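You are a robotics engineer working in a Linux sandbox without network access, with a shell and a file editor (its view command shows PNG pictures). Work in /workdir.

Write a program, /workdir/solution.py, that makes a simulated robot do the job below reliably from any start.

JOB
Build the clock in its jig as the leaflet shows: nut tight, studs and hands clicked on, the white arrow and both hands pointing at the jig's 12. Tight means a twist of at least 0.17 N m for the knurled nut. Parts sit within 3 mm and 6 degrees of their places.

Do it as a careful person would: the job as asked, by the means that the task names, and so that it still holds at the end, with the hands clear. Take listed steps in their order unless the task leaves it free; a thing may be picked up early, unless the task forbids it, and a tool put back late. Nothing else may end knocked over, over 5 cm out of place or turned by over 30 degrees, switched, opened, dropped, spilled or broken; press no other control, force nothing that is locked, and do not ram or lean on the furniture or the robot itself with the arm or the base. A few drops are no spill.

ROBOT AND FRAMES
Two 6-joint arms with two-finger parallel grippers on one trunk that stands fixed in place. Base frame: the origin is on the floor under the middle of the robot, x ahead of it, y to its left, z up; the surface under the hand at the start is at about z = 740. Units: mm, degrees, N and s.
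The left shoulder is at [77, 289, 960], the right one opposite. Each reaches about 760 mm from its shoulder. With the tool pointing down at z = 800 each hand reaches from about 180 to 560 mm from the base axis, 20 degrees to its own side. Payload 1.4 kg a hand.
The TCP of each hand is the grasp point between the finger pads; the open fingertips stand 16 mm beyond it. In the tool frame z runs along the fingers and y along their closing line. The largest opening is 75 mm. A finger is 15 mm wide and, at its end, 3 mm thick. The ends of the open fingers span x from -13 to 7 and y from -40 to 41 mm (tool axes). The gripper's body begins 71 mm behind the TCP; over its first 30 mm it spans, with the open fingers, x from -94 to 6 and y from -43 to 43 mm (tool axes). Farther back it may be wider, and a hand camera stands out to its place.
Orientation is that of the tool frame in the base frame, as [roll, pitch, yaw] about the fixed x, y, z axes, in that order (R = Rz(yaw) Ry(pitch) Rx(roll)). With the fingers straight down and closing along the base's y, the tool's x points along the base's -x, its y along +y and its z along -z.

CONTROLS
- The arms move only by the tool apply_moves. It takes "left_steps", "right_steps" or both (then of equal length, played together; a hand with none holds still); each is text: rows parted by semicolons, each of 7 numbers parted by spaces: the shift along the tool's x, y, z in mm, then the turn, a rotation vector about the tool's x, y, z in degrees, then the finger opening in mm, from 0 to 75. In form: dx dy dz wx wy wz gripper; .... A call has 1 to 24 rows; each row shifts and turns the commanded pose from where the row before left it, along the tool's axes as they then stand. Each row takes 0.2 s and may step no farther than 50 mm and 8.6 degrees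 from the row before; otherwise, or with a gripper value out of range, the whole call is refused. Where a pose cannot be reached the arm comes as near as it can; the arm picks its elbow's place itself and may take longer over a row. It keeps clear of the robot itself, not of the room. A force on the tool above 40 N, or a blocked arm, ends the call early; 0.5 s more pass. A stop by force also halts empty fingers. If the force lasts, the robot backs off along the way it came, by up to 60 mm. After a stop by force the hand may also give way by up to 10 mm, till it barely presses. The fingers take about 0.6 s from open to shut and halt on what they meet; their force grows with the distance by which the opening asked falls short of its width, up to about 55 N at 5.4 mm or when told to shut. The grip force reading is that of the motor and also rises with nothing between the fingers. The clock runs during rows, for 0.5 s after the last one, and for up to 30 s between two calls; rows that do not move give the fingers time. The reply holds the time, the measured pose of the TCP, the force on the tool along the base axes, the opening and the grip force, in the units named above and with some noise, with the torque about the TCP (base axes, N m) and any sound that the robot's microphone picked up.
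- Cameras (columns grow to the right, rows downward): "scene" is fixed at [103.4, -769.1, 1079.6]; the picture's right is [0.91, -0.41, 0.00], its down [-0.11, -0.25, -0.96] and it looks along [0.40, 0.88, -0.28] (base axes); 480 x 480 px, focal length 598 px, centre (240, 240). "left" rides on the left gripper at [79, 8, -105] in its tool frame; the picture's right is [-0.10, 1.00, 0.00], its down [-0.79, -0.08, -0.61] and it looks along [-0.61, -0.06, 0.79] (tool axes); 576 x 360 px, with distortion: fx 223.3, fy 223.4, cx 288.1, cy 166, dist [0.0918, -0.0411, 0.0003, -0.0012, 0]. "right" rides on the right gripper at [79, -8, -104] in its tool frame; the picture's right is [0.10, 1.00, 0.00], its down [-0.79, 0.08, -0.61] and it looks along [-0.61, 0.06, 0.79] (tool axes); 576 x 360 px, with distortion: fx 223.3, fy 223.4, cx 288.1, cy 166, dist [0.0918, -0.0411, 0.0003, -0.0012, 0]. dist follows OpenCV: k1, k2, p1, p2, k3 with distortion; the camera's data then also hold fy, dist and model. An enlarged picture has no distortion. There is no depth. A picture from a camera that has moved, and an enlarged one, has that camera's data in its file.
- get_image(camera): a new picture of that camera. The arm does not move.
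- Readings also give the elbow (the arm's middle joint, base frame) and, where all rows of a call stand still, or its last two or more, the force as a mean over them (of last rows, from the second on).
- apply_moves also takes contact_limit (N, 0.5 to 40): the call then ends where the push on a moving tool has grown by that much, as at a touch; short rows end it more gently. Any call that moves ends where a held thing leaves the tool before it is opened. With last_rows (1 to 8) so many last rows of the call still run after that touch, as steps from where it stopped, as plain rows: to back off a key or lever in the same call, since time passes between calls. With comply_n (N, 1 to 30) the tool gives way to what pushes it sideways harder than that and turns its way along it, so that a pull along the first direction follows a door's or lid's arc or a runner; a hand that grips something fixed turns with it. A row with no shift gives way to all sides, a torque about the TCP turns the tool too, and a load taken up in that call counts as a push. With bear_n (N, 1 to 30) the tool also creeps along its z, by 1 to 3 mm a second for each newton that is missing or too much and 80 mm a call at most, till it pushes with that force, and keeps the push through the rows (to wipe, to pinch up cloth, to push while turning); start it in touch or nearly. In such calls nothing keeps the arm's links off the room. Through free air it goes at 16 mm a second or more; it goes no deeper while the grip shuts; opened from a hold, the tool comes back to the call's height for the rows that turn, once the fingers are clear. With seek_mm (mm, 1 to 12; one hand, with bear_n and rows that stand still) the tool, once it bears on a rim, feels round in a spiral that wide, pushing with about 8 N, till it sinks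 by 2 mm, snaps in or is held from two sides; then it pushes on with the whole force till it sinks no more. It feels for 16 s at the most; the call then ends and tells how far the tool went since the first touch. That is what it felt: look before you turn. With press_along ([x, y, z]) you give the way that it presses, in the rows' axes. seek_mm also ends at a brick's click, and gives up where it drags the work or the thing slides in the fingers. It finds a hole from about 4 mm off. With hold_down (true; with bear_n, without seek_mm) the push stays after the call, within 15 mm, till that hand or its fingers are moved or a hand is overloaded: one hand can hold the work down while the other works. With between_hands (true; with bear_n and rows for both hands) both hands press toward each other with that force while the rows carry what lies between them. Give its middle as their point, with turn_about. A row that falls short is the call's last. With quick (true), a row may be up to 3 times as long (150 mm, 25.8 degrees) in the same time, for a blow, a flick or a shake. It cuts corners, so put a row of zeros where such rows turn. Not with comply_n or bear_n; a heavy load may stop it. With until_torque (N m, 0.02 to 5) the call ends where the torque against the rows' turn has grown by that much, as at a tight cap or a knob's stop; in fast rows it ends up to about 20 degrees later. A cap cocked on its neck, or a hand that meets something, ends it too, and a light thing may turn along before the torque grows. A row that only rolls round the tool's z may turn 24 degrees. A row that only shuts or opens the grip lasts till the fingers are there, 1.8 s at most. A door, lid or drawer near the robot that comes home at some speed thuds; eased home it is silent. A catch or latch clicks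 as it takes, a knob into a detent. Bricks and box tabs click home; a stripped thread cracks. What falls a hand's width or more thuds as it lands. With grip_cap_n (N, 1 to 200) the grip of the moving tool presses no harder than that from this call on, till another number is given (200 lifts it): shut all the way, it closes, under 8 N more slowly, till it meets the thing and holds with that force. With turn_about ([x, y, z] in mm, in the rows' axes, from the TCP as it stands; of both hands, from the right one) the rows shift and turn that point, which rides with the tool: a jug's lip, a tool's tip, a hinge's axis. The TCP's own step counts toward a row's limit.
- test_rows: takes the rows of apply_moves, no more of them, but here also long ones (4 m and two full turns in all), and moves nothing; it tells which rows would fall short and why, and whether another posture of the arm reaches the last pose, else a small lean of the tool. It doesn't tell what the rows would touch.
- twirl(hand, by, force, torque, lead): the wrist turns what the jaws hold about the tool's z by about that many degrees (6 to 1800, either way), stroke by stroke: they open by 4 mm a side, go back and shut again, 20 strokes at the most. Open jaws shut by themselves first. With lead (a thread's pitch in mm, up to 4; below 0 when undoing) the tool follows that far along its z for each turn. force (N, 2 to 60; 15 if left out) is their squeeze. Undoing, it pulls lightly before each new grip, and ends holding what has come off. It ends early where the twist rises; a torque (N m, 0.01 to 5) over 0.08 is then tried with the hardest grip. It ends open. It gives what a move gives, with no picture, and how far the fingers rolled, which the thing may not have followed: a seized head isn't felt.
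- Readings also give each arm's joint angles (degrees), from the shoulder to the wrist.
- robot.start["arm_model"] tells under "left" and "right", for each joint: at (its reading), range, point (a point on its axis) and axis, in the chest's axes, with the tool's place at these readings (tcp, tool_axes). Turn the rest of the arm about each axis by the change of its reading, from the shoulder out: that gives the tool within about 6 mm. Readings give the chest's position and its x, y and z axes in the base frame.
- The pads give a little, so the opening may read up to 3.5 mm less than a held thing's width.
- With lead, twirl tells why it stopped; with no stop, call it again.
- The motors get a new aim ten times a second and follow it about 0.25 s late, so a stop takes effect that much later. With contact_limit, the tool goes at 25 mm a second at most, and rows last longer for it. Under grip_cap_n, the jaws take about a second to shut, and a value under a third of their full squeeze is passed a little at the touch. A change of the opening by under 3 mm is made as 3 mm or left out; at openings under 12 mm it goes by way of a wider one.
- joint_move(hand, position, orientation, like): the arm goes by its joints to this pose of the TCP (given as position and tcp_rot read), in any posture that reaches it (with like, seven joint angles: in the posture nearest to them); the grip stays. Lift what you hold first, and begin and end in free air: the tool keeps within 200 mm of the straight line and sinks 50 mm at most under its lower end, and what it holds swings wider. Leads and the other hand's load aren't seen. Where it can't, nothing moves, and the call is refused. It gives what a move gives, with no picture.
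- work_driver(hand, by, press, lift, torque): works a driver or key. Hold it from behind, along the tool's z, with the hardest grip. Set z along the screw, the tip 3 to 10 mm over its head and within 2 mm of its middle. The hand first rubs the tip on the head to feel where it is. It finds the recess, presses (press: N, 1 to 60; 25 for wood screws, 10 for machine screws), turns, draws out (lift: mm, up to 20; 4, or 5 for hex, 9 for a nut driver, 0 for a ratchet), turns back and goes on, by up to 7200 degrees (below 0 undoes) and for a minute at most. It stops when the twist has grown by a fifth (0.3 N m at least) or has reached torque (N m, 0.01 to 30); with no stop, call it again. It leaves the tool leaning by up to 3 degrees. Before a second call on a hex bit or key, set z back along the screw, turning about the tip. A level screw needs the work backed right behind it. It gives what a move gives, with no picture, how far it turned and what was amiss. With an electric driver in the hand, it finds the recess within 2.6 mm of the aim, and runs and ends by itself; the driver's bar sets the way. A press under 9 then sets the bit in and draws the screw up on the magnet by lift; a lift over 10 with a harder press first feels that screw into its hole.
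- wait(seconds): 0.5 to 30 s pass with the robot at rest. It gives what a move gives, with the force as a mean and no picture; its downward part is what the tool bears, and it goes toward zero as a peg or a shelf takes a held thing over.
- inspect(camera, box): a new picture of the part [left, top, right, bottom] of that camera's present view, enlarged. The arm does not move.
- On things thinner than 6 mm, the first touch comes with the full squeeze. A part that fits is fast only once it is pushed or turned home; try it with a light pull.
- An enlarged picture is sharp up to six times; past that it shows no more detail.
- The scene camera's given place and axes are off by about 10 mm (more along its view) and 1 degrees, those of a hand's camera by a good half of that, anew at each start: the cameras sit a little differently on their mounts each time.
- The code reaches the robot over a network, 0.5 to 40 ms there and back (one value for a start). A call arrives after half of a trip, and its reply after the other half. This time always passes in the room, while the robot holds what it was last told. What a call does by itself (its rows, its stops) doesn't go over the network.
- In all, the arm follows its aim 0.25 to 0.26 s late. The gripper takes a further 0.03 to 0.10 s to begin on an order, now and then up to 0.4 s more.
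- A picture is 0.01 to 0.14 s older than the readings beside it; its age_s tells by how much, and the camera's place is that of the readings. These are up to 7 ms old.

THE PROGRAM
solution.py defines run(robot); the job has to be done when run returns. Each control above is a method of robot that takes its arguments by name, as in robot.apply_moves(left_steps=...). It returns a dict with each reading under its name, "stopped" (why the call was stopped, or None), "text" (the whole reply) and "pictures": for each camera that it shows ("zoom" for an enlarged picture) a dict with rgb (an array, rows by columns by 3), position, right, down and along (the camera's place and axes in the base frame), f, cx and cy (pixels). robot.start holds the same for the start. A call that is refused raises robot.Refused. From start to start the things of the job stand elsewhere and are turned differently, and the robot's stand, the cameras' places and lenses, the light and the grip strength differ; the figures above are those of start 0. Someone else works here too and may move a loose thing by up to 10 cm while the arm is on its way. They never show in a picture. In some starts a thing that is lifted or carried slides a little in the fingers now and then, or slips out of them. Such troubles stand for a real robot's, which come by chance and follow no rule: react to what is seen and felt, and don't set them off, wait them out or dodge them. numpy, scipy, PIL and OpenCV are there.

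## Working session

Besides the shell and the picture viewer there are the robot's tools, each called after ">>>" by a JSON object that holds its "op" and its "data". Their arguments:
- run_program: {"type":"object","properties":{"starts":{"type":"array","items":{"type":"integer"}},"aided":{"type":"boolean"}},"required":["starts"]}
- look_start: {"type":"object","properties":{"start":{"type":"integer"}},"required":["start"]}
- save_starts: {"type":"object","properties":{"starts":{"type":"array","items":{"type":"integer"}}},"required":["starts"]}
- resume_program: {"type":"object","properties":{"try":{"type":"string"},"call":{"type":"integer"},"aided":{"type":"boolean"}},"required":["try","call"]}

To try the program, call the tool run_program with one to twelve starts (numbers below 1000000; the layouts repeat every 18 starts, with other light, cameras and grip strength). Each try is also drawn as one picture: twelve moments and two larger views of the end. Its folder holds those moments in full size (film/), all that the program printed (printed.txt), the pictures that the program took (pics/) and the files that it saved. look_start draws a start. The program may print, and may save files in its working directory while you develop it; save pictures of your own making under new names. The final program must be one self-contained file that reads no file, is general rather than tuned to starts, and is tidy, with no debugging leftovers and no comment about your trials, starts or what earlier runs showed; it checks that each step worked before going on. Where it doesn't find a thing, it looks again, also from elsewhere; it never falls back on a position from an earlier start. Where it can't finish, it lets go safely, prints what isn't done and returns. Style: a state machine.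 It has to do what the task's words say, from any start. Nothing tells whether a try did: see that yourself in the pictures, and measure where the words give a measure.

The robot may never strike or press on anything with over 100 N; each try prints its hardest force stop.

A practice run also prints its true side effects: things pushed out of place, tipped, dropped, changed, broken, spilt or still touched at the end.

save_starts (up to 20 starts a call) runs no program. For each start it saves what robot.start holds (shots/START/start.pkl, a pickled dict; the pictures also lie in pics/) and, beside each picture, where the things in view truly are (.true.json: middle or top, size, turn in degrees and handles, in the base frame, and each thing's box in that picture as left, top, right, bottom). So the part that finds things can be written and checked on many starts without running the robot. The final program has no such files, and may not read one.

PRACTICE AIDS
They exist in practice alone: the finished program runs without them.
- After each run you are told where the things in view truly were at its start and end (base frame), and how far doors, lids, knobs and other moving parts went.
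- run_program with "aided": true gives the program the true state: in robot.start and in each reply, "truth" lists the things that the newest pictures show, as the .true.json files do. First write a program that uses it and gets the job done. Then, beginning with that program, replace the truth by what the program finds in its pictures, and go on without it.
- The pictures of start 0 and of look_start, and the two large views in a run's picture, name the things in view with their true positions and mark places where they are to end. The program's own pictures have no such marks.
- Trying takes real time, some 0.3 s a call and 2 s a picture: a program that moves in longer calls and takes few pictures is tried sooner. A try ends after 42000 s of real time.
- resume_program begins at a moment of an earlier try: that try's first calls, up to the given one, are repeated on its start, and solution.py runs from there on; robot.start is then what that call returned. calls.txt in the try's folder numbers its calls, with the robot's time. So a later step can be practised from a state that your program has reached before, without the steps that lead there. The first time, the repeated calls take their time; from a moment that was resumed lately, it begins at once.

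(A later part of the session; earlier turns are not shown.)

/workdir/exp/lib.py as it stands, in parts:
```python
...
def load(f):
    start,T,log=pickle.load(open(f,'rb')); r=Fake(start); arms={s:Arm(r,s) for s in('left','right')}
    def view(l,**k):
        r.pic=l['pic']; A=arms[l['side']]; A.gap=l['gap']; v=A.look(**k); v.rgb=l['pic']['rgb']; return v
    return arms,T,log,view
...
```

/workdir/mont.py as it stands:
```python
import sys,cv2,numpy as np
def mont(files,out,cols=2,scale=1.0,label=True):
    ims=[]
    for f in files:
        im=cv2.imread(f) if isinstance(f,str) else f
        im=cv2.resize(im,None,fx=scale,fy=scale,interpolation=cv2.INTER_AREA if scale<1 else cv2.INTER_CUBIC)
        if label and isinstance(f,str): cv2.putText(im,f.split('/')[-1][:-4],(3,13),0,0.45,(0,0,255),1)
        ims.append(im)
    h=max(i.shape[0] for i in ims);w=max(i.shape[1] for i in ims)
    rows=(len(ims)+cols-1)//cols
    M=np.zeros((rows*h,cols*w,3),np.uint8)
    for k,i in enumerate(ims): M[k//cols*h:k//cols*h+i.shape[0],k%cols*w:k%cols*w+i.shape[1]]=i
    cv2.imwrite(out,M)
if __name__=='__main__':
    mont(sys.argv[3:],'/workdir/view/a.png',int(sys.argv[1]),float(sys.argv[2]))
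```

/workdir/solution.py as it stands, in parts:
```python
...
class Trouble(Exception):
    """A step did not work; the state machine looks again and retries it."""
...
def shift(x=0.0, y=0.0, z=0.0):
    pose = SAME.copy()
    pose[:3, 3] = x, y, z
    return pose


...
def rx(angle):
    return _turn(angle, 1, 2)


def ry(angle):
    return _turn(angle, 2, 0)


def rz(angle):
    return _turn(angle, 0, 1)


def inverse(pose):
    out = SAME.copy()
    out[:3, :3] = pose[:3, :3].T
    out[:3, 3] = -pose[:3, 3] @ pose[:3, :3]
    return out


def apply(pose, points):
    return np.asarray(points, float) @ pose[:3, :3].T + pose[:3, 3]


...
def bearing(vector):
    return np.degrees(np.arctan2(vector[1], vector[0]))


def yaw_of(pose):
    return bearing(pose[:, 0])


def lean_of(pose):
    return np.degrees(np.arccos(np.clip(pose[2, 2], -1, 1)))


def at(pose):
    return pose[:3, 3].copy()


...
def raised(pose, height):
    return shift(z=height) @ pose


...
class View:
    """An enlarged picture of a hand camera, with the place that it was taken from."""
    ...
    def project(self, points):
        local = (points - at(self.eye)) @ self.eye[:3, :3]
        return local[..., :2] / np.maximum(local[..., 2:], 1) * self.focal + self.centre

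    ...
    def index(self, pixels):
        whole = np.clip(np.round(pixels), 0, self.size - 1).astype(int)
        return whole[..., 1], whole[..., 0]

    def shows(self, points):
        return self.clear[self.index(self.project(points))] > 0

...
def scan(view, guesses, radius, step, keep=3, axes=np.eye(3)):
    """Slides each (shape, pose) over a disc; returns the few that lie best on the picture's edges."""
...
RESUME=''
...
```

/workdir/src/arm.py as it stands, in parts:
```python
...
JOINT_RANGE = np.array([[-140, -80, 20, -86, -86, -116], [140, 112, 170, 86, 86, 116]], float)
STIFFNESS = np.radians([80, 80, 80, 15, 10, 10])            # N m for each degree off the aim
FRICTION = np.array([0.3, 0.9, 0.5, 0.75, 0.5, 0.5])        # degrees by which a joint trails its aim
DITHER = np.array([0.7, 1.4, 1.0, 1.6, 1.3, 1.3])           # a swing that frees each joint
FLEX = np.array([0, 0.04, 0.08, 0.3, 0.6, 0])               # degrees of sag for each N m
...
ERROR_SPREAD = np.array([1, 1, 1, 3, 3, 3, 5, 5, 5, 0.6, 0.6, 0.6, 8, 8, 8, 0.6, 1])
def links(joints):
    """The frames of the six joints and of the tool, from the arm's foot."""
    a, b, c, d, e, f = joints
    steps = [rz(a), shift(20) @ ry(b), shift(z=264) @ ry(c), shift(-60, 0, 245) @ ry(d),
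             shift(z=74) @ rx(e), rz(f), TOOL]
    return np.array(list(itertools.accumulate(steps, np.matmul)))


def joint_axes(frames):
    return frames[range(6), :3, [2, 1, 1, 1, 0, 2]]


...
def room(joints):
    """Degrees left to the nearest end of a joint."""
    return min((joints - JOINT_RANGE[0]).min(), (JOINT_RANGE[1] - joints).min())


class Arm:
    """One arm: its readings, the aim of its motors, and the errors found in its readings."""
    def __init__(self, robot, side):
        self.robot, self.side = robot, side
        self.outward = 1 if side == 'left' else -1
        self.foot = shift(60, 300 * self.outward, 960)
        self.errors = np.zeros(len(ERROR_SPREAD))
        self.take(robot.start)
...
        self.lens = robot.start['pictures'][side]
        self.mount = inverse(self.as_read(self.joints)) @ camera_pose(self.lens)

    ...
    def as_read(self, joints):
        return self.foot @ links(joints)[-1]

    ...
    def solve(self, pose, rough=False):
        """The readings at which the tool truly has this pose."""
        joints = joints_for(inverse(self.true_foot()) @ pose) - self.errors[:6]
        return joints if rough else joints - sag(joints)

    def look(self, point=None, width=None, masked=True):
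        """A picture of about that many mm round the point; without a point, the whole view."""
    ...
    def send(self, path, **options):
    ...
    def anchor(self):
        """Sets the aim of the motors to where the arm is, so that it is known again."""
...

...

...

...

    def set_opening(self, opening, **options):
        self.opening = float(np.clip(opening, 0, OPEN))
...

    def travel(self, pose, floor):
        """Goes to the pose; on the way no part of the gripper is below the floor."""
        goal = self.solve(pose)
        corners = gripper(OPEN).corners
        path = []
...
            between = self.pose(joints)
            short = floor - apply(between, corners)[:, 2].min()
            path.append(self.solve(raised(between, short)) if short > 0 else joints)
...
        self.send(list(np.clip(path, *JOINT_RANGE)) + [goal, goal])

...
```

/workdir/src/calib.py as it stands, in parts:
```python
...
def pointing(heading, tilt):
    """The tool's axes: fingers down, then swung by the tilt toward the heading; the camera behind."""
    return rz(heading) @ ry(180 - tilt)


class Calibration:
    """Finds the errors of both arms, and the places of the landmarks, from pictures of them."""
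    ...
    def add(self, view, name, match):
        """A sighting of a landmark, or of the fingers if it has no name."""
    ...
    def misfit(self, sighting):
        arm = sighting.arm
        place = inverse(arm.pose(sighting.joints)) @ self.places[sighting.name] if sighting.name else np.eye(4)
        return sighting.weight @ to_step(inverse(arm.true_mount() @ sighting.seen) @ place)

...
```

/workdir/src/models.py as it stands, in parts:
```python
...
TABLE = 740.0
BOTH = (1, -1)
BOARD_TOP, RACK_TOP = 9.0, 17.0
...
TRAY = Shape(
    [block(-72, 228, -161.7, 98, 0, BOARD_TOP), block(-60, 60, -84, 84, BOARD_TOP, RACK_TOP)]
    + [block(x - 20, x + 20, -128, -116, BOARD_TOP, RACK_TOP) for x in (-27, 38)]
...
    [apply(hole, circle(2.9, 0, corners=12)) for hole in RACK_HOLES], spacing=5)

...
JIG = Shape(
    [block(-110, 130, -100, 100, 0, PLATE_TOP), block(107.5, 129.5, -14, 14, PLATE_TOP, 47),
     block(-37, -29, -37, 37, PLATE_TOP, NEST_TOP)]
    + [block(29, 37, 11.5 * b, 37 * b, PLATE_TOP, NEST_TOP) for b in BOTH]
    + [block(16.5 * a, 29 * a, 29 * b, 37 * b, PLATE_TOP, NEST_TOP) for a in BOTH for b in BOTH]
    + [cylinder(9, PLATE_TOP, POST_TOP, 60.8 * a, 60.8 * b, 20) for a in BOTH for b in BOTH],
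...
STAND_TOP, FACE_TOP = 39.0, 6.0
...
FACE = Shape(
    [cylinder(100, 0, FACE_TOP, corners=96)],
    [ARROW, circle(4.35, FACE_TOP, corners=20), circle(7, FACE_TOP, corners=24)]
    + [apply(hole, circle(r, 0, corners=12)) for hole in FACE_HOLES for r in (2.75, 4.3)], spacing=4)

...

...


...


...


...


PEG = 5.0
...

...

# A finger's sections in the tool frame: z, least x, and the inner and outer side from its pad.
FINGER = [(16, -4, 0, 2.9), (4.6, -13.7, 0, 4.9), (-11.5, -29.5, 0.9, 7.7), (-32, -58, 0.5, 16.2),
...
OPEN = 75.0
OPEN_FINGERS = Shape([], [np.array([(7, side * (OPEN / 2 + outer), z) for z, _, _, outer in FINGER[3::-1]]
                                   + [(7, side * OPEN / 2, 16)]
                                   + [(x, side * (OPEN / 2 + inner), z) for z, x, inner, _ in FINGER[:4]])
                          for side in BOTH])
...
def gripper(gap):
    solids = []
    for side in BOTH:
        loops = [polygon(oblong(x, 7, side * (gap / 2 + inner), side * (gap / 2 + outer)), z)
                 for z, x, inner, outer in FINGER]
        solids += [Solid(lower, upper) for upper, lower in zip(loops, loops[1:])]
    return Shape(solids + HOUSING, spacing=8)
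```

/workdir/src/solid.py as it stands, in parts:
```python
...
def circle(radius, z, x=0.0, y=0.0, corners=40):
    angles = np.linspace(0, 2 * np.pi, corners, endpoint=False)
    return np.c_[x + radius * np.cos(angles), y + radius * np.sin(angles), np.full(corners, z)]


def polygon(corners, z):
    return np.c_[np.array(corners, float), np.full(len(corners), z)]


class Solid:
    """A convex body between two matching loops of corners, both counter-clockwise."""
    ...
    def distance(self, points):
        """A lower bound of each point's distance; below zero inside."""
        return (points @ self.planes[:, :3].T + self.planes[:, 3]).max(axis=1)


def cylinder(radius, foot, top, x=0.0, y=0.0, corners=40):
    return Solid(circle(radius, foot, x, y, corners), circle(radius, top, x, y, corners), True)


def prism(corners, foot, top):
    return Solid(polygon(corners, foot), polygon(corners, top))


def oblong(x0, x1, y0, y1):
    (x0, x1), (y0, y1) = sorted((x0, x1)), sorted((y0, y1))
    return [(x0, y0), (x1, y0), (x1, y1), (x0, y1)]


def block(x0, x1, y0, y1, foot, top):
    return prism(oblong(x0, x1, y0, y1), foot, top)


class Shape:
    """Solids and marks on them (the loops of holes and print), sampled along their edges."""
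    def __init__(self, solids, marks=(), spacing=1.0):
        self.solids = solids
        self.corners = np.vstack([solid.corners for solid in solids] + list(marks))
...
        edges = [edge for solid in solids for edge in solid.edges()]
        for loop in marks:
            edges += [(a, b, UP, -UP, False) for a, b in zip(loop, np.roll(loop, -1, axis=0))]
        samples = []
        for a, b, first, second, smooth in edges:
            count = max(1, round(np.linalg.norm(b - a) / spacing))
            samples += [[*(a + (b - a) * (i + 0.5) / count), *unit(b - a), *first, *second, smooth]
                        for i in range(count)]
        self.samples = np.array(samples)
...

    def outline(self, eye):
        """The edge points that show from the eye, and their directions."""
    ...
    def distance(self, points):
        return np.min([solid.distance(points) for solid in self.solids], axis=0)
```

View /workdir/view/a.png

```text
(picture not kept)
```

```bash
cd /workdir
python3 - <<'E'
s=open('/workdir/src/models.py').read()
s=s.replace("block(-72, 228, -161, 98,","block(-72, 228, -161.7, 98,").replace("block(x - 20, x + 20, -129, -115,","block(x - 20, x + 20, -128, -116,")
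s=s.replace("    + [block(92, 114, y - 11, y + 11, BOARD_TOP, RACK_TOP) for y in (-77, -130)],","    + [block(x - half, x + half, y - 11.5, y + 11.5, BOARD_TOP, RACK_TOP)\n       for x, y, half in ((104, -77, 11), (104, -129.5, 11), (138.3, -77, 3.5), (143.6, -129.5, 3.5))],")
s=s.replace("PLATE_TOP, POST_TOP = 20.0, 40.0","PLATE_TOP, NEST_TOP, POST_TOP = 20.0, 29.0, 40.0").replace("PLATE_TOP, 28)","PLATE_TOP, NEST_TOP)").replace("block(108, 129.5, -14, 14, PLATE_TOP, 48)","block(107.5, 129.5, -14, 14, PLATE_TOP, 47)").replace("12 * b, 37 * b","11.5 * b, 37 * b").replace("17 * a","16.5 * a")
s=s.replace("# A finger's sections",'''LEAFLET = Shape(
    [Solid(polygon(oblong(0, 150, -210, 210), 0), polygon(oblong(146, 150, -210, 210), 263))],
    [apply(shift(-0.5) @ ry(29), [(0, y, z) for y, z in oblong(*panel)])
     for panel in ((-101, 0, 10, 274), (101, 202, 10, 274), (-202, 202, 98, 186))], spacing=10)

CASE_TOP, THREAD_TOP, PIPE_TOP, PIN_TOP = 16.0, 39.0, 47.7, 56.0
SHAFT = [cylinder(4, CASE_TOP, THREAD_TOP), cylinder(2.75, THREAD_TOP, PIPE_TOP, corners=24),
         cylinder(1.55, PIPE_TOP, PIN_TOP, corners=16)]
MOVEMENT = Shape([block(-28, 28, -28, 28, 0, CASE_TOP), block(28, 44, -8.5, 8.5, 1, 2)] + SHAFT)


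def ring(radius, bore, height, *more):
    return Shape([cylinder(radius, 0, height, corners=48), *more], [circle(bore, height, corners=32)], 0.8)


def stud(radius):
    return Shape([cylinder(radius, 0, 10), cylinder(2.5, -PEG, 0, corners=20)], spacing=0.8)


def clock_hand(bore, length, waist):
    blade = [(5, -4), (0.6 * length, -waist), (length, 0), (0.6 * length, waist), (5, 4)]
    return ring(7.5, bore, 8, prism(blade, 0, 2.5))


PEG = 5.0
GASKET, WASHER, NUT = ring(14, 4.35, 4), ring(12, 4.3, 2), ring(10.7, 4.3, 10)
QUARTER_STUD, HOUR_STUD = stud(8), stud(6)
HOUR_HAND, MINUTE_HAND = clock_hand(2.95, 50, 6.5), clock_hand(1.8, 72.5, 4.5)

PLATFORM = Shape([block(-150, 160, -440, 440, 800, 860)])

# A finger's sections''')
open('/workdir/src/models.py','w').write(s)
s=open('/workdir/src/solid.py').read()
s=s.replace("        edges = [edge for solid in solids","        self.middle = (self.corners.min(axis=0) + self.corners.max(axis=0)) / 2\n        self.radius = np.linalg.norm(self.corners - self.middle, axis=1).max()\n        edges = [edge for solid in solids")
s=s.replace("        self.samples = np.array(samples)\n","        self.samples = np.array(samples)\n        cloud = np.vstack([self.corners, self.samples[:, :3]])\n        self.cloud = cloud[np.unique(np.round(cloud / 3), axis=0, return_index=True)[1]]\n")
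open('/workdir/src/solid.py','w').write(s)
s=open('/workdir/src/arm.py').read()
i=s.index("    def dither(")
s=s[:i]+'''    def jacobian(self, joints):
        """The shift of the fingertips for each degree of each joint."""
        frames = links(joints + self.errors[:6])
        return np.radians(np.cross(joint_axes(frames), apply(frames[-1], [0, 0, 16]) - frames[:6, :3, 3]))

    def lean(self, joints, force):
        """How far the aim must lie beyond the joints for the fingertips to push with this force."""
        return self.jacobian(joints) @ force / 1000 / STIFFNESS

    def swing(self, joints):
        """A swing of all joints beyond their friction that hardly moves the fingertips."""
        signs = np.array([(1, *rest) for rest in itertools.product(BOTH, repeat=5)])
        shifts = signs * (DITHER - FRICTION) @ self.jacobian(joints)
        return DITHER * signs[np.linalg.norm(shifts, axis=1).argmin()]

    def set_opening(self, opening, **options):
        self.opening = float(np.clip(opening, 0, OPEN))
        self.send([self.aim] * 3, **options)

    def travel(self, pose, floor):
        """Goes to the pose; on the way no part of the gripper is below the floor."""
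        goal = self.solve(pose)
        corners = gripper(OPEN).corners
        path = []
        for joints in np.linspace(self.aim, goal, 2 + int(np.abs(goal - self.aim).max() / 6)):
            between = self.pose(joints)
            short = floor - apply(between, corners)[:, 2].min()
            path.append(self.solve(raised(between, short)) if short > 0 else joints)
        self.bias = np.zeros(3)
        self.send(list(np.clip(path, *JOINT_RANGE)) + [goal, goal])

    def settle(self, pose, swings=8):
        """Goes straight to a near pose in fading swings, which leave each joint amid its friction."""
        start, goal = self.joints, self.solve(shift(*self.bias) @ pose)
        lead = int(np.linalg.norm(at(pose) - at(self.pose())) / 6)
        swing = self.swing(goal)
        self.send([start + (goal - start) * min(1, (i + lead + 1) / (lead + 1))
                   + swing * (-1) ** i * min(1, 1 - i / swings) for i in range(-lead, swings + 1)])
        self.bias += 0.6 * np.clip(at(pose) - at(self.pose()), -4, 4)
'''
s=s.replace("self.aim, self.opening = self.joints, OPEN","self.aim, self.opening, self.bias = self.joints, OPEN, np.zeros(3)").replace("[0.7, 1.2, -0.9, 1.6, 1.4, 1.4]) ","[0.7, 1.4, 1.0, 1.6, 1.3, 1.3])  ")
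open('/workdir/src/arm.py','w').write(s)
E
cat > src/cell.py <<'E'


# ---------------------------------------------------------------- the table and what stands on it

CARRY = TABLE + 95          # above everything that stands on the table

Landmark = collections.namedtuple('Landmark', 'shape height yaws usual')
LANDMARKS = {
    'tray': Landmark(TRAY, 0, range(-28, 29, 4), (400, -100)),
    'jig': Landmark(JIG, 0, range(0, 360, 6), (500, 190)),
    'face': Landmark(FACE, STAND_TOP, range(0, 30, 5), (460, 510)),
    'leaflet': Landmark(LEAFLET, 0, range(-24, 25, 3), (700, 200)),
}


class Cell:
    """Both arms, and where everything was last seen."""

    def __init__(self, robot):
        self.left, self.right = self.arms = [Arm(robot, side) for side in ('left', 'right')]
        self.calibration = Calibration(self.arms)
        self.places, self.parts = {}, []

    def things(self, but=()):
        return ([(LANDMARKS[name].shape, pose) for name, pose in self.places.items() if name not in but]
                + [(part.shape, part.pose) for part in self.parts if part not in but])

    def clearance(self, pose, gap, but=()):
        """The least distance between the gripper at this pose and anything else."""
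        shape = gripper(round(gap))
        points = apply(pose, shape.cloud)
        least = points[:, 2].min() - TABLE
        for thing, place in self.things(but):
            local = apply(inverse(place), points)
            local = local[np.linalg.norm(local - thing.middle, axis=1) < thing.radius + 30]
            if len(local):
                inside = shape.distance(apply(inverse(pose) @ place, thing.cloud)).min()
                least = min(least, min(inside, thing.distance(local).min()) - 15 * (thing is LEAFLET))
        return least

    def free(self, arm, pose, gap, margin, but=()):
        """Whether the arm reaches the pose with that much room round the gripper."""
        if room(arm.solve(pose, rough=True)) < 0:
            return False
        joints = arm.solve(pose)
        own = PLATFORM.distance(apply(arm.as_read(joints), gripper(round(gap)).cloud)).min()
        return room(joints) >= 0 and own > 9 and self.clearance(pose, gap, but) >= margin

    def park(self, arm):
        rest = shift(230, 470 * arm.outward, 990) @ pointing(45 * arm.outward, 0)
        if np.linalg.norm(at(arm.pose()) - at(rest)) > 60:
            arm.travel(rest, CARRY + 40)

    def go(self, arm, pose, floor=CARRY):
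        """Takes this arm to the pose, once the other one is out of its way."""
        self.park(self.right if arm is self.left else self.left)
        arm.travel(pose, floor)

    def vantage(self, arm, point, distance, turn=0, tilt=0, roll=0):
        """Takes the arm to where its camera faces the point, as nearly as it can from the given side."""
        straight = bearing(point - at(arm.foot))
        changes = itertools.product(range(-120, 121, 15), range(-30, 51, 5), range(0, 241, 40))
        for more_turn, more_tilt, farther in sorted(changes, key=lambda c: abs(c[0]) / 2 + abs(c[1]) + c[2] / 4):
            axes = pointing(straight + turn + more_turn, tilt + more_tilt) @ rx(roll)
            pose = shift(*point) @ axes @ shift(*(np.array([0.4, 0, -0.92]) * (distance + farther) - at(arm.mount)))
            if pose[2, 3] > CARRY + 10 and self.free(arm, pose, OPEN, 20):
                return self.go(arm, pose)
        raise Trouble(f'the {arm.side} camera has no view of {np.round(point)}')

    def sight_fingers(self, arm):
        for x, y in ((330, 330), (380, 150), (300, 430)):
            self.go(arm, shift(x, y * arm.outward, CARRY + 60) @ pointing(0, 0))
            view = arm.look(apply(arm.pose(), [7, 0, 0]), 85, masked=False)
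            guesses = [(OPEN_FINGERS, shift(*view.eye[:3, 2] * depth) @ view.tool) for depth in range(-21, 22, 3)]
            match = best_of(fit([view], *guess, ERROR_SPREAD[6:12], (10, 7, 5, 3, 2, 2))
                            for guess in scan(view, guesses, 20, 1, axes=view.eye))
            if match.score > 0.62:
                self.calibration.add(view, None, match)
                return self.calibration.solve()
        raise Trouble(f'the {arm.side} camera does not make out its fingers')

    def discover(self, arm, name):
        """Looks over the table, from one place after another, till the landmark shows."""
        shape, height, yaws, usual = LANDMARKS[name]
        for x, y, turn in ((0, 0, 0), (-60, -130, 20), (-60, 130, -20), (90, 0, 50), (0, -300, 0), (0, 300, 0)):
            spot = shift(usual[0] + x, usual[1] + y, TABLE + height)
            self.vantage(arm, at(spot), 430, turn, 20 * (shape is LEAFLET))
            view = arm.look()
            spread = [20, 20, 3, 0.5, 0.5, 5] if shape is LEAFLET else [20, 20, 15, 4, 4, 5]
            match = best_of(fit([view], *guess, spread, (10, 8, 6, 5, 4, 3, 2, 2))
                            for guess in scan(view, [(shape, spot @ rz(yaw)) for yaw in yaws], 200, 8, 10))
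            view = arm.look(apply(match.pose, shape.middle), 2.1 * shape.radius)
            match = best_of(fit([view], shape, match.pose @ rz(yaw), spread, (12, 10, 8, 6, 4, 3, 2, 2))
                            for yaw in range(0, 360, 90 if shape is JIG else 360))
            if match.score > 0.55 and match.seen > 0.6:
                self.places[name] = shift(*at(match.pose)[:2], TABLE + height) @ rz(yaw_of(match.pose))
                if shape is not LEAFLET:
                    self.calibration.places[name] = self.places[name]
                    self.adopt(view, name, match)
                return
        raise Trouble(f'the {name} is nowhere to be seen')

    def adopt(self, view, name, match):
        self.calibration.add(view, name, match)
        self.calibration.solve()
        self.places.update(self.calibration.places)

    def sight(self, arm, name, *side):
        """One more picture of a landmark, to calibrate the arm by."""
        shape, place = LANDMARKS[name].shape, self.places[name]
        middle = apply(place, shape.middle / 2)
        self.vantage(arm, middle, *side)
        view = arm.look(middle, 250)
        guesses = scan(view, [(shape, place @ rz(yaw)) for yaw in (-4, -2, 0, 2, 4)], 45, 3) + [(shape, place)]
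        match = best_of(fit([view], *guess, [10, 10, 10, 3, 3, 3], (12, 10, 8, 6, 4, 3, 2, 2)) for guess in guesses)
        if match.score > 0.55 and match.seen > 0.5:
            self.adopt(view, name, match)

    def survey(self):
        """Finds the landmarks and calibrates both arms on them."""
        left, right = self.arms
        self.calibration = Calibration(self.arms)
        for arm in self.arms:
            arm.anchor()
        self.sight_fingers(left)
        self.discover(left, 'jig')
        self.sight(left, 'jig', 330, 40, 10)
        self.discover(left, 'face')
        self.discover(left, 'leaflet')
        for side in ((230, 80, 0, 10), (280, -30, -15, -10), (220, -70, 25, 0)):
            self.sight(left, 'face', *side)
        for side in ((230, -90, 5, 10), (220, -20, 30, -10), (300, 10, -15, 0), (230, 90, 15, 0)):
            self.sight(left, 'jig', *side)
        self.discover(left, 'tray')
        for side in ((240, 60, 10, 0), (240, -50, 20, 0)):
            self.sight(left, 'tray', *side)
        self.sight_fingers(right)
        self.discover(right, 'tray')
        for side in ((300, 50, 10, 0), (230, 100, 5, 10), (260, 20, -20, -10), (220, -30, 25, 0), (230, -95, 10, 0)):
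            self.sight(right, 'tray', *side)
        for side in ((260, -40, 20, 0), (260, 40, 20, 0)):
            self.sight(right, 'jig', *side)
        for arm in self.arms:
            if self.calibration.agreeing(arm) < 6:
                raise Trouble(f'the pictures of the {arm.side} camera do not agree')
E
cat >> src/calib.py <<'E'

    def agreeing(self, arm):
        return sum(s.arm is arm and np.linalg.norm(self.misfit(s)) < 9 for s in self.sightings)
E
echo "geo solid models vision arm calib cell" > src/ORDER
cat > src/dev.py <<'E'


# ================================================================ DEV HARNESS (not part of the final program)
import os, pickle, sys, time, traceback
cv2.setNumThreads(1)
try:
    import ctypes, glob as _g
    for _l in _g.glob(os.path.dirname(np.__file__)+'/../numpy.libs/libscipy_openblas*'): ctypes.CDLL(_l).scipy_openblas_set_num_threads64_(1)
except Exception as e: print(e)
np.set_printoptions(precision=2, suppress=True, linewidth=200)
class Dev:
    calls=0; t=0; pics=0; f=None; robot=None; t0=time.time(); overlays=True
def say(*a):
    if Dev.f is None: Dev.f=open('log.txt','w',buffering=1)
    print('%4d %5.0f'%(Dev.calls,Dev.t),*[('%.2f'%x if isinstance(x,(float,np.floating)) else x) for x in a],file=Dev.f)
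class Spy:
    def __init__(s,robot): s.r=robot; s.start=robot.start; s.Refused=robot.Refused; Dev.robot=s
    def __getattr__(s,name):
        def call(**k):
            Dev.calls+=1; r=getattr(s.r,name)(**k); Dev.t=r.get('t',Dev.t); Dev.last=r
            if name not in('inspect','get_image'):
                extra=[l for l in r['text'].split('\n') if l.strip() and not l.startswith(('left_','right_','t:','chest'))]
                if extra: say('   >>',name,' | '.join(extra)[:400])
            return r
        return call
def _names(): return {id(v):k for k,v in globals().items() if isinstance(v,Shape) or type(v).__name__=='Kind'}
def save(obj,tag=''):
    N=_names(); 
    class P(pickle.Pickler):
        def persistent_id(s,o):
            if o is Dev.robot: return 'robot'
            if isinstance(o,type) and globals().get(o.__name__) is o and o.__module__==Spy.__module__: return o.__name__
            return N.get(id(o))
    with open('ck_%d.pkl'%Dev.calls,'wb') as f: P(f).dump(obj)
    say('== checkpoint',tag,'real %.0f cpu %.0f'%(time.time()-Dev.t0,time.process_time()))
def restore(path):
    class U(pickle.Unpickler):
        def persistent_load(s,k): return Dev.robot if k=='robot' else globals()[k]
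    if 'ck_' in path: Dev.calls=int(path.split('_')[-1][:-4])
    return U(open(path,'rb')).load()
_vinit=View.__init__
def _vi(s,arm,picture): _vinit(s,arm,picture); s.rgb=picture['rgb']; s.call=Dev.calls
View.__init__=_vi
def overlay(v,items,text='',name=''):
    im=v.rgb[:,:,::-1].copy(); im[cv2.Canny(v.clear*255,1,2)>0]=(0,160,0)
    for (sh,T),col in zip(items,itertools.cycle([(255,0,255),(0,0,255),(0,255,0)])):
        im[v.index(v.project(v.outline(sh,T)[0]))]=col
    cv2.putText(im,'%d %s'%(v.call,text),(4,350),0,.55,(0,0,255),1); os.makedirs('o',exist_ok=True)
    cv2.imwrite('o/%04d%s.jpg'%(v.call,name),im,[cv2.IMWRITE_JPEG_QUALITY,93,cv2.IMWRITE_JPEG_SAMPLING_FACTOR,cv2.IMWRITE_JPEG_SAMPLING_FACTOR_444])
_fit,_best=fit,best_of; _of={}
def fit(views,shape,*a,**k):
    m=_fit(views,shape,*a,**k)
    if len(_of)>300: _of.pop(next(iter(_of)))
    _of[id(m)]=(views,shape,m); return m
def best_of(ms):
    m=_best(list(ms))
    if id(m) in _of:
        views,shape,_=_of[id(m)]; n=_names().get(id(shape),'?'); who=sys._getframe(1).f_code.co_name
        say('   see',who,n,'%.2f/%.2f'%(m.score,m.seen),at(m.pose).round(1),'yaw %.1f lean %.1f'%(yaw_of(m.pose),lean_of(m.pose)))
        if Dev.overlays: overlay(views[-1],[(shape,m.pose)],'%s %s %.2f'%(who,n,m.score),n)
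    _of.clear(); return m
E
cat > build.sh <<'E'
#!/bin/bash
# build.sh final | build.sh exp/file.py [checkpoint]
cd /workdir
for p in $(cat src/ORDER); do cat src/$p.py; done > solution.py
if [ "$1" != final ]; then cat src/dev.py >> solution.py; echo "RESUME='${2:+/workdir/$2}'" >> solution.py; cat $1 >> solution.py; fi
python3 -m py_compile solution.py && (python3 -m pyflakes solution.py 2>/dev/null; wc -l solution.py)
E
chmod +x build.sh
cat > exp/e7.py <<'E'
def run(robot):
    cell=Cell(Spy(robot)); cell.survey(); save(cell,'survey')
    say([round(float(np.linalg.norm(cell.calibration.misfit(s))),1) for s in cell.calibration.sightings]); [say(a.errors) for a in cell.arms]
E
./build.sh exp/e7.py
```

```text
906 solution.py
```

>>> {"op": "run_program", "data": {"starts": [11,2]}}

```text
start 11: the program ran to its end; ended at 109 s after 59 calls; force stops 0; side effects: none; picture: runs/011_start11/film.png
truly, at the start (base frame, mm): clock jig middle [418.0, 140.0, 764.0], turned -90.0 degrees; clock movement middle [440.0, -55.0, 777.0], turned -9.0 degrees; rubber gasket middle [313.0, -276.0, 759.0], turned -89.0 degrees; poured clock face middle [369.0, 503.0, 782.0], turned -93.0 degrees; brass washer middle [248.0, -278.0, 758.0], turned -89.0 degrees; knurled nut middle [415.0, -147.0, 754.0], turned -13.0 degrees; quarter stud middle [200.0, -62.0, 757.0], turned -65.0 degrees; hour stud middle [272.0, -133.0, 759.0], turned -89.0 degrees; hour stud middle [317.0, -176.0, 759.0], turned -89.0 degrees; quarter stud middle [193.0, -254.0, 748.0], turned 29.0 degrees; hour stud middle [290.0, -27.0, 746.0], turned 146.0 degrees; hour stud middle [192.0, 46.0, 746.0], turned 169.0 degrees; quarter stud middle [273.0, -177.0, 759.0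], turned -89.0 degrees; hour stud middle [318.0, -220.0, 759.0], turned -89.0 degrees; hour stud middle [274.0, 19.0, 746.0], turned -139.0 degrees; quarter stud middle [316.0, -132.0, 759.0], turned -89.0 degrees
truly, at the end (base frame, mm): clock jig middle [418.0, 140.0, 764.0], turned -90.0 degrees; clock movement middle [440.0, -55.0, 777.0], turned -9.0 degrees; rubber gasket middle [313.0, -276.0, 759.0], turned -89.0 degrees; poured clock face middle [369.0, 503.0, 782.0], turned -93.0 degrees; brass washer middle [248.0, -278.0, 758.0], turned -89.0 degrees; knurled nut middle [415.0, -147.0, 754.0], turned -13.0 degrees; quarter stud middle [200.0, -62.0, 757.0], turned -65.0 degrees; hour stud middle [272.0, -133.0, 759.0], turned -89.0 degrees; hour stud middle [317.0, -176.0, 759.0], turned -89.0 degrees; quarter stud middle [193.0, -254.0, 748.0], turned 29.0 degrees; hour stud middle [290.0, -27.0, 746.0], turned 146.0 degrees; hour stud middle [192.0, 46.0, 746.0], turned 169.0 degrees; quarter stud middle [273.0, -177.0, 759.0], turned -89.0 degrees; hour stud middle [318.0, -220.0, 759.0], turned -89.0 degrees; hour stud middle [274.0, 19.0, 746.0], turned -139.0 degrees; quarter stud middle [316.0, -132.0, 759.0], turned -89.0 degrees

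start 2: the program ran to its end; ended at 107 s after 62 calls; force stops 0; side effects: none; picture: runs/011_start2/film.png
truly, at the start (base frame, mm): clock jig middle [618.0, 190.0, 764.0], turned -90.0 degrees; clock movement middle [643.0, -68.0, 777.0], turned 95.0 degrees; rubber gasket middle [501.0, -222.0, 759.0], turned -89.0 degrees; poured clock face middle [565.0, 448.0, 782.0], turned -63.0 degrees; brass washer middle [436.0, -224.0, 758.0], turned -89.0 degrees; knurled nut middle [618.0, -127.0, 754.0], turned -92.0 degrees; quarter stud middle [384.0, 54.0, 748.0], turned 173.0 degrees; hour stud middle [460.0, -79.0, 759.0], turned -89.0 degrees; hour stud middle [541.0, -120.0, 755.0], turned -26.0 degrees; quarter stud middle [376.0, -180.0, 748.0], turned 94.0 degrees; hour stud middle [577.0, 53.0, 746.0], turned 90.0 degrees; hour stud middle [378.0, -85.0, 746.0], turned 168.0 degrees; quarter stud middle [461.0, -123.0, 759.0], turned -89.0 degrees; hour stud middle [506.0, -166.0, 759.0], turned -89.0 degrees; hour stud middle [532.0, 40.0, 746.0], turned 98.0 degrees; quarter stud middle [504.0, -78.0, 759.0], turned -89.0 degrees
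truly, at the end (base frame, mm): clock jig middle [618.0, 190.0, 764.0], turned -90.0 degrees; clock movement middle [643.0, -68.0, 777.0], turned 95.0 degrees; rubber gasket middle [501.0, -222.0, 759.0], turned -89.0 degrees; poured clock face middle [565.0, 448.0, 782.0], turned -63.0 degrees; brass washer middle [436.0, -224.0, 758.0], turned -89.0 degrees; knurled nut middle [618.0, -127.0, 754.0], turned -92.0 degrees; quarter stud middle [384.0, 54.0, 748.0], turned 173.0 degrees; hour stud middle [460.0, -79.0, 759.0], turned -89.0 degrees; hour stud middle [541.0, -120.0, 755.0], turned -26.0 degrees; quarter stud middle [376.0, -180.0, 748.0], turned 94.0 degrees; hour stud middle [577.0, 53.0, 746.0], turned 90.0 degrees; hour stud middle [378.0, -85.0, 746.0], turned 168.0 degrees; quarter stud middle [461.0, -123.0, 759.0], turned -89.0 degrees; hour stud middle [506.0, -166.0, 759.0], turned -89.0 degrees; hour stud middle [532.0, 40.0, 746.0], turned 98.0 degrees; quarter stud middle [504.0, -78.0, 759.0], turned -89.0 degrees
```

```bash
cd /workdir; cat runs/011_start11/log.txt; grep -v "see sight " runs/011_start2/log.txt; python3 mont.py 2 1 runs/011_start*/o/*LEAFLET.jpg
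```

```text
   3     5    >> apply_moves right joints allow a turn about the tool's z of: [120.0, -120.0]
   4     8    >> apply_moves left joints allow a turn about the tool's z of: [120.0, -130.0]
   5     8    see sight_fingers OPEN_FINGERS 0.74/0.63 [327.6 329.8 895.9] yaw 179.7 lean 178.7
   6    11    >> apply_moves left joints allow a turn about the tool's z of: [120.0, -120.0]
   7    11    see discover JIG 0.80/0.91 [415.2 116.5 740.7] yaw 2.9 lean 3.6
   8    11    see discover JIG 0.77/0.90 [414.8 116.5 741. ] yaw 2.9 lean 3.7
   9    15    >> apply_moves left joints allow a turn about the tool's z of: [180.0, -70.0]
  10    15    see sight JIG 0.80/0.77 [398.1 141.9 740.7] yaw 2.8 lean 1.5
  11    19    >> apply_moves left joints allow a turn about the tool's z of: [130.0, -120.0]
  12    19    see discover FACE 0.84/0.77 [354.8 512.1 783.2] yaw -2.0 lean 0.3
  13    19    see discover FACE 0.92/0.73 [354.8 511.7 783.2] yaw -2.1 lean 0.4
  14    22    >> apply_moves left joints allow a turn about the tool's z of: [120.0, -110.0]
  15    22    see discover LEAFLET 0.54/0.71 [595.6 146.  741.5] yaw -1.8 lean 0.2
  16    22    see discover LEAFLET 0.61/0.71 [593.8 144.5 743.8] yaw -1.7 lean 0.3
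  17    29    >> apply_moves left joints allow a turn about the tool's z of: [190.0, -40.0]
  18    30    >> apply_moves left joints allow a turn about the tool's z of: [200.0, -40.0]
  19    30    see sight FACE 0.90/0.79 [351.7 510.  780.2] yaw -1.9 lean 0.6
  20    34    >> apply_moves left joints allow a turn about the tool's z of: [100.0, -130.0]
  21    34    see sight FACE 0.92/0.88 [351.4 513.2 778.5] yaw -1.9 lean 0.1
  22    38    >> apply_moves left joints allow a turn about the tool's z of: [30.0, -210.0]
  23    38    see sight FACE 0.86/0.86 [351.  515.1 778.9] yaw -1.9 lean 0.1
  24    42    >> apply_moves left joints allow a turn about the tool's z of: [30.0, -210.0]
  25    42    see sight JIG 0.72/0.81 [394.4 148.6 739.5] yaw 0.5 lean 0.1
  26    46    >> apply_moves left joints allow a turn about the tool's z of: [110.0, -140.0]
  27    46    see sight JIG 0.73/0.82 [395.5 148.  741.2] yaw 0.5 lean 0.1
  28    50    >> apply_moves left joints allow a turn about the tool's z of: [130.0, -110.0]
  29    50    see sight JIG 0.79/0.86 [394.2 150.6 740. ] yaw 0.8 lean 0.2
  30    54    >> apply_moves left joints allow a turn about the tool's z of: [220.0, -10.0]
  31    54    see sight JIG 0.71/0.79 [393.7 148.5 741.1] yaw 0.4 lean 0.5
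  32    59    >> apply_moves left joints allow a turn about the tool's z of: [120.0, -120.0]
  33    59    see discover TRAY 0.73/0.92 [ 260.5 -148.4  742.2] yaw 1.7 lean 0.5
  34    59    see discover TRAY 0.70/0.90 [ 260.3 -148.3  742.6] yaw 1.7 lean 0.5
  35    63    >> apply_moves left joints allow a turn about the tool's z of: [10.0, -50.0]
  36    63    see sight TRAY 0.66/0.58 [ 261.7 -150.9  741.4] yaw 1.7 lean 0.2
  37    68    >> apply_moves left joints allow a turn about the tool's z of: [60.0, -170.0]
  38    68    see sight TRAY 0.62/0.75 [ 264.  -146.7  740.2] yaw 2.3 lean 0.1
  39    74    >> apply_moves left joints allow a turn about the tool's z of: [100.0, -140.0]
  40    77    >> apply_moves left joints allow a turn about the tool's z of: [130.0, -120.0]
  41    80    >> apply_moves right joints allow a turn about the tool's z of: [130.0, -120.0]
  42    80    see sight_fingers OPEN_FINGERS 0.75/0.66 [ 331.6 -327.5  900.2] yaw 179.5 lean 179.7
  43    83    >> apply_moves right joints allow a turn about the tool's z of: [120.0, -120.0]
  44    83    see discover TRAY 0.75/0.66 [ 264.4 -156.   736.7] yaw 3.0 lean 1.2
  45    83    see discover TRAY 0.70/0.63 [ 264.5 -156.3  737. ] yaw 3.1 lean 1.3
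  46    87    >> apply_moves right joints allow a turn about the tool's z of: [190.0, -50.0]
  47    87    see sight TRAY 0.74/0.61 [ 271.  -150.8  739.6] yaw 2.1 lean 0.7
  48    89    >> apply_moves right joints allow a turn about the tool's z of: [230.0, -10.0]
  49    89    see sight TRAY 0.67/0.61 [ 268.5 -149.2  740.8] yaw 2.5 lean 0.3
  50    94    >> apply_moves right joints allow a turn about the tool's z of: [140.0, -100.0]
  51    94    see sight TRAY 0.61/0.67 [ 262.7 -151.1  741.9] yaw 2.0 lean 0.1
  52    97    >> apply_moves right joints allow a turn about the tool's z of: [70.0, -90.0]
  53    97    see sight TRAY 0.45/0.77 [ 264.1 -150.5  739.7] yaw 2.1 lean 0.3
  54   100    >> apply_moves right joints allow a turn about the tool's z of: [20.0, -220.0]
  55   100    see sight TRAY 0.72/0.67 [ 264.9 -149.5  739.7] yaw 1.9 lean 0.3
  56   104    >> apply_moves right joints allow a turn about the tool's z of: [70.0, -160.0]
  57   104    see sight JIG 0.83/0.83 [400.6 146.3 738.8] yaw 1.0 lean 0.5
  58   109    >> apply_moves right joints allow a turn about the tool's z of: [170.0, -70.0]
  59   109    see sight JIG 0.76/0.85 [399.  147.2 740.4] yaw 0.5 lean 0.2
  59   109 == checkpoint survey real 97 cpu 9
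  59   109 [3.0, 3.7, 1.0, 1.5, 4.0, 1.9, 2.7, 3.9, 2.4, 4.6, 2.7, 2.5, 5.1, 7.1, 2.4, 1.0, 2.8, 1.4, 2.7, 1.8, 2.2, 1.8]
  59   109 [-0.2   0.57  0.34  3.   -3.07  2.42 -1.04 -0.51  4.12 -0.71  0.21 -0.37  3.66 -1.59  0.78 -0.22 -1.02]
  59   109 [ 0.8   0.14  0.36 -0.28  0.54  1.97 -1.57 -2.12 -1.43 -0.64  0.29  0.24 -3.66  1.59  2.29  0.04 -0.76]
   3     5    >> apply_moves right joints allow a turn about the tool's z of: [120.0, -120.0]
   4     8    >> apply_moves left joints allow a turn about the tool's z of: [120.0, -130.0]
   5     8    see sight_fingers OPEN_FINGERS 0.82/0.53 [325.7 332.6 905.6] yaw -179.6 lean 178.7
   6    11    >> apply_moves left joints allow a turn about the tool's z of: [120.0, -120.0]
   7    11    see discover JIG 0.68/0.91 [582.8 201.6 718.6] yaw 1.3 lean 2.2
   8    11    see discover JIG 0.48/0.93 [582.2 201.3 719.4] yaw 1.5 lean 2.7
   9    15    >> apply_moves left joints allow a turn about the tool's z of: [150.0, -90.0]
  10    15    see discover JIG 0.88/0.67 [595.5 213.4 723.7] yaw 0.7 lean 3.6
  11    15    see discover JIG 0.85/0.66 [595.3 213.3 723.7] yaw 0.7 lean 4.0
  12    20    >> apply_moves left joints allow a turn about the tool's z of: [170.0, -60.0]
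  14    24    >> apply_moves left joints allow a turn about the tool's z of: [120.0, -120.0]
  15    24    see discover FACE 0.78/0.93 [574.2 455.6 779.9] yaw -2.2 lean 0.6
  16    24    see discover FACE 0.87/0.93 [574.7 455.4 779.7] yaw -2.3 lean 0.8
  17    28    >> apply_moves left joints allow a turn about the tool's z of: [120.0, -120.0]
  18    28    see discover LEAFLET 0.61/0.69 [827.3 178.5 740.7] yaw 15.7 lean 0.1
  19    28    see discover LEAFLET 0.64/0.71 [828.3 178.1 741.5] yaw 16.0 lean 0.2
  20    34    >> apply_moves left joints allow a turn about the tool's z of: [30.0, -50.0]
  21    35    >> apply_moves left joints allow a turn about the tool's z of: [30.0, -40.0]
  23    40    >> apply_moves left joints allow a turn about the tool's z of: [90.0, -140.0]
  25    43    >> apply_moves left joints allow a turn about the tool's z of: [40.0, -20.0]
  27    47    >> apply_moves left joints allow a turn about the tool's z of: [100.0, -140.0]
  29    50    >> apply_moves left joints allow a turn about the tool's z of: [100.0, -140.0]
  31    53    >> apply_moves left joints allow a turn about the tool's z of: [130.0, -100.0]
  33    55    >> apply_moves left joints allow a turn about the tool's z of: [150.0, -80.0]
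  35    60    >> apply_moves left joints allow a turn about the tool's z of: [120.0, -120.0]
  36    60    see discover TRAY 0.79/0.96 [ 472.1 -106.1  738.9] yaw 1.2 lean 0.5
  37    60    see discover TRAY 0.77/0.97 [ 471.  -105.1  740.3] yaw 1.2 lean 0.3
  38    63    >> apply_moves left joints allow a turn about the tool's z of: [30.0, -60.0]
  40    68    >> apply_moves left joints allow a turn about the tool's z of: [60.0, -20.0]
  42    74    >> apply_moves left joints allow a turn about the tool's z of: [110.0, -130.0]
  43    76    >> apply_moves left joints allow a turn about the tool's z of: [120.0, -120.0]
  44    78    >> apply_moves right joints allow a turn about the tool's z of: [130.0, -120.0]
  45    78    see sight_fingers OPEN_FINGERS 0.73/0.62 [ 325.1 -335.1  899.8] yaw 179.1 lean 179.3
  46    81    >> apply_moves right joints allow a turn about the tool's z of: [120.0, -120.0]
  47    81    see discover TRAY 0.83/0.85 [459.1 -94.4 737.7] yaw 0.5 lean 0.6
  48    81    see discover TRAY 0.77/0.82 [459.2 -94.7 738. ] yaw 0.5 lean 0.7
  49    85    >> apply_moves right joints allow a turn about the tool's z of: [180.0, -60.0]
  51    88    >> apply_moves right joints allow a turn about the tool's z of: [220.0, -10.0]
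  53    92    >> apply_moves right joints allow a turn about the tool's z of: [150.0, -90.0]
  55    96    >> apply_moves right joints allow a turn about the tool's z of: [80.0, -160.0]
  57    99    >> apply_moves right joints allow a turn about the tool's z of: [20.0, -60.0]
  59   104    >> apply_moves right joints allow a turn about the tool's z of: [90.0, -150.0]
  61   107    >> apply_moves right joints allow a turn about the tool's z of: [140.0, -90.0]
  62   107 == checkpoint survey real 99 cpu 11
  62   107 [2.1, 2.4, 6.0, 2.5, 1.2, 4.4, 2.0, 3.7, 3.7, 2.1, 1.6, 0.9, 1.6, 6.3, 2.4, 1.4, 2.7, 2.8, 2.9, 3.7, 2.6, 2.5, 4.6]
  62   107 [-0.6   0.4  -0.6  -2.76  0.51  0.73 -1.05 -2.44  9.69 -0.17 -0.12  0.1  -6.59  0.91  0.76  0.06 -0.93]
  62   107 [-0.48 -0.19 -0.3   2.06  0.46 -0.33  4.    3.02  5.12 -0.46  0.3  -0.5   6.59 -0.91 -2.24 -0.16 -0.6 ]
```

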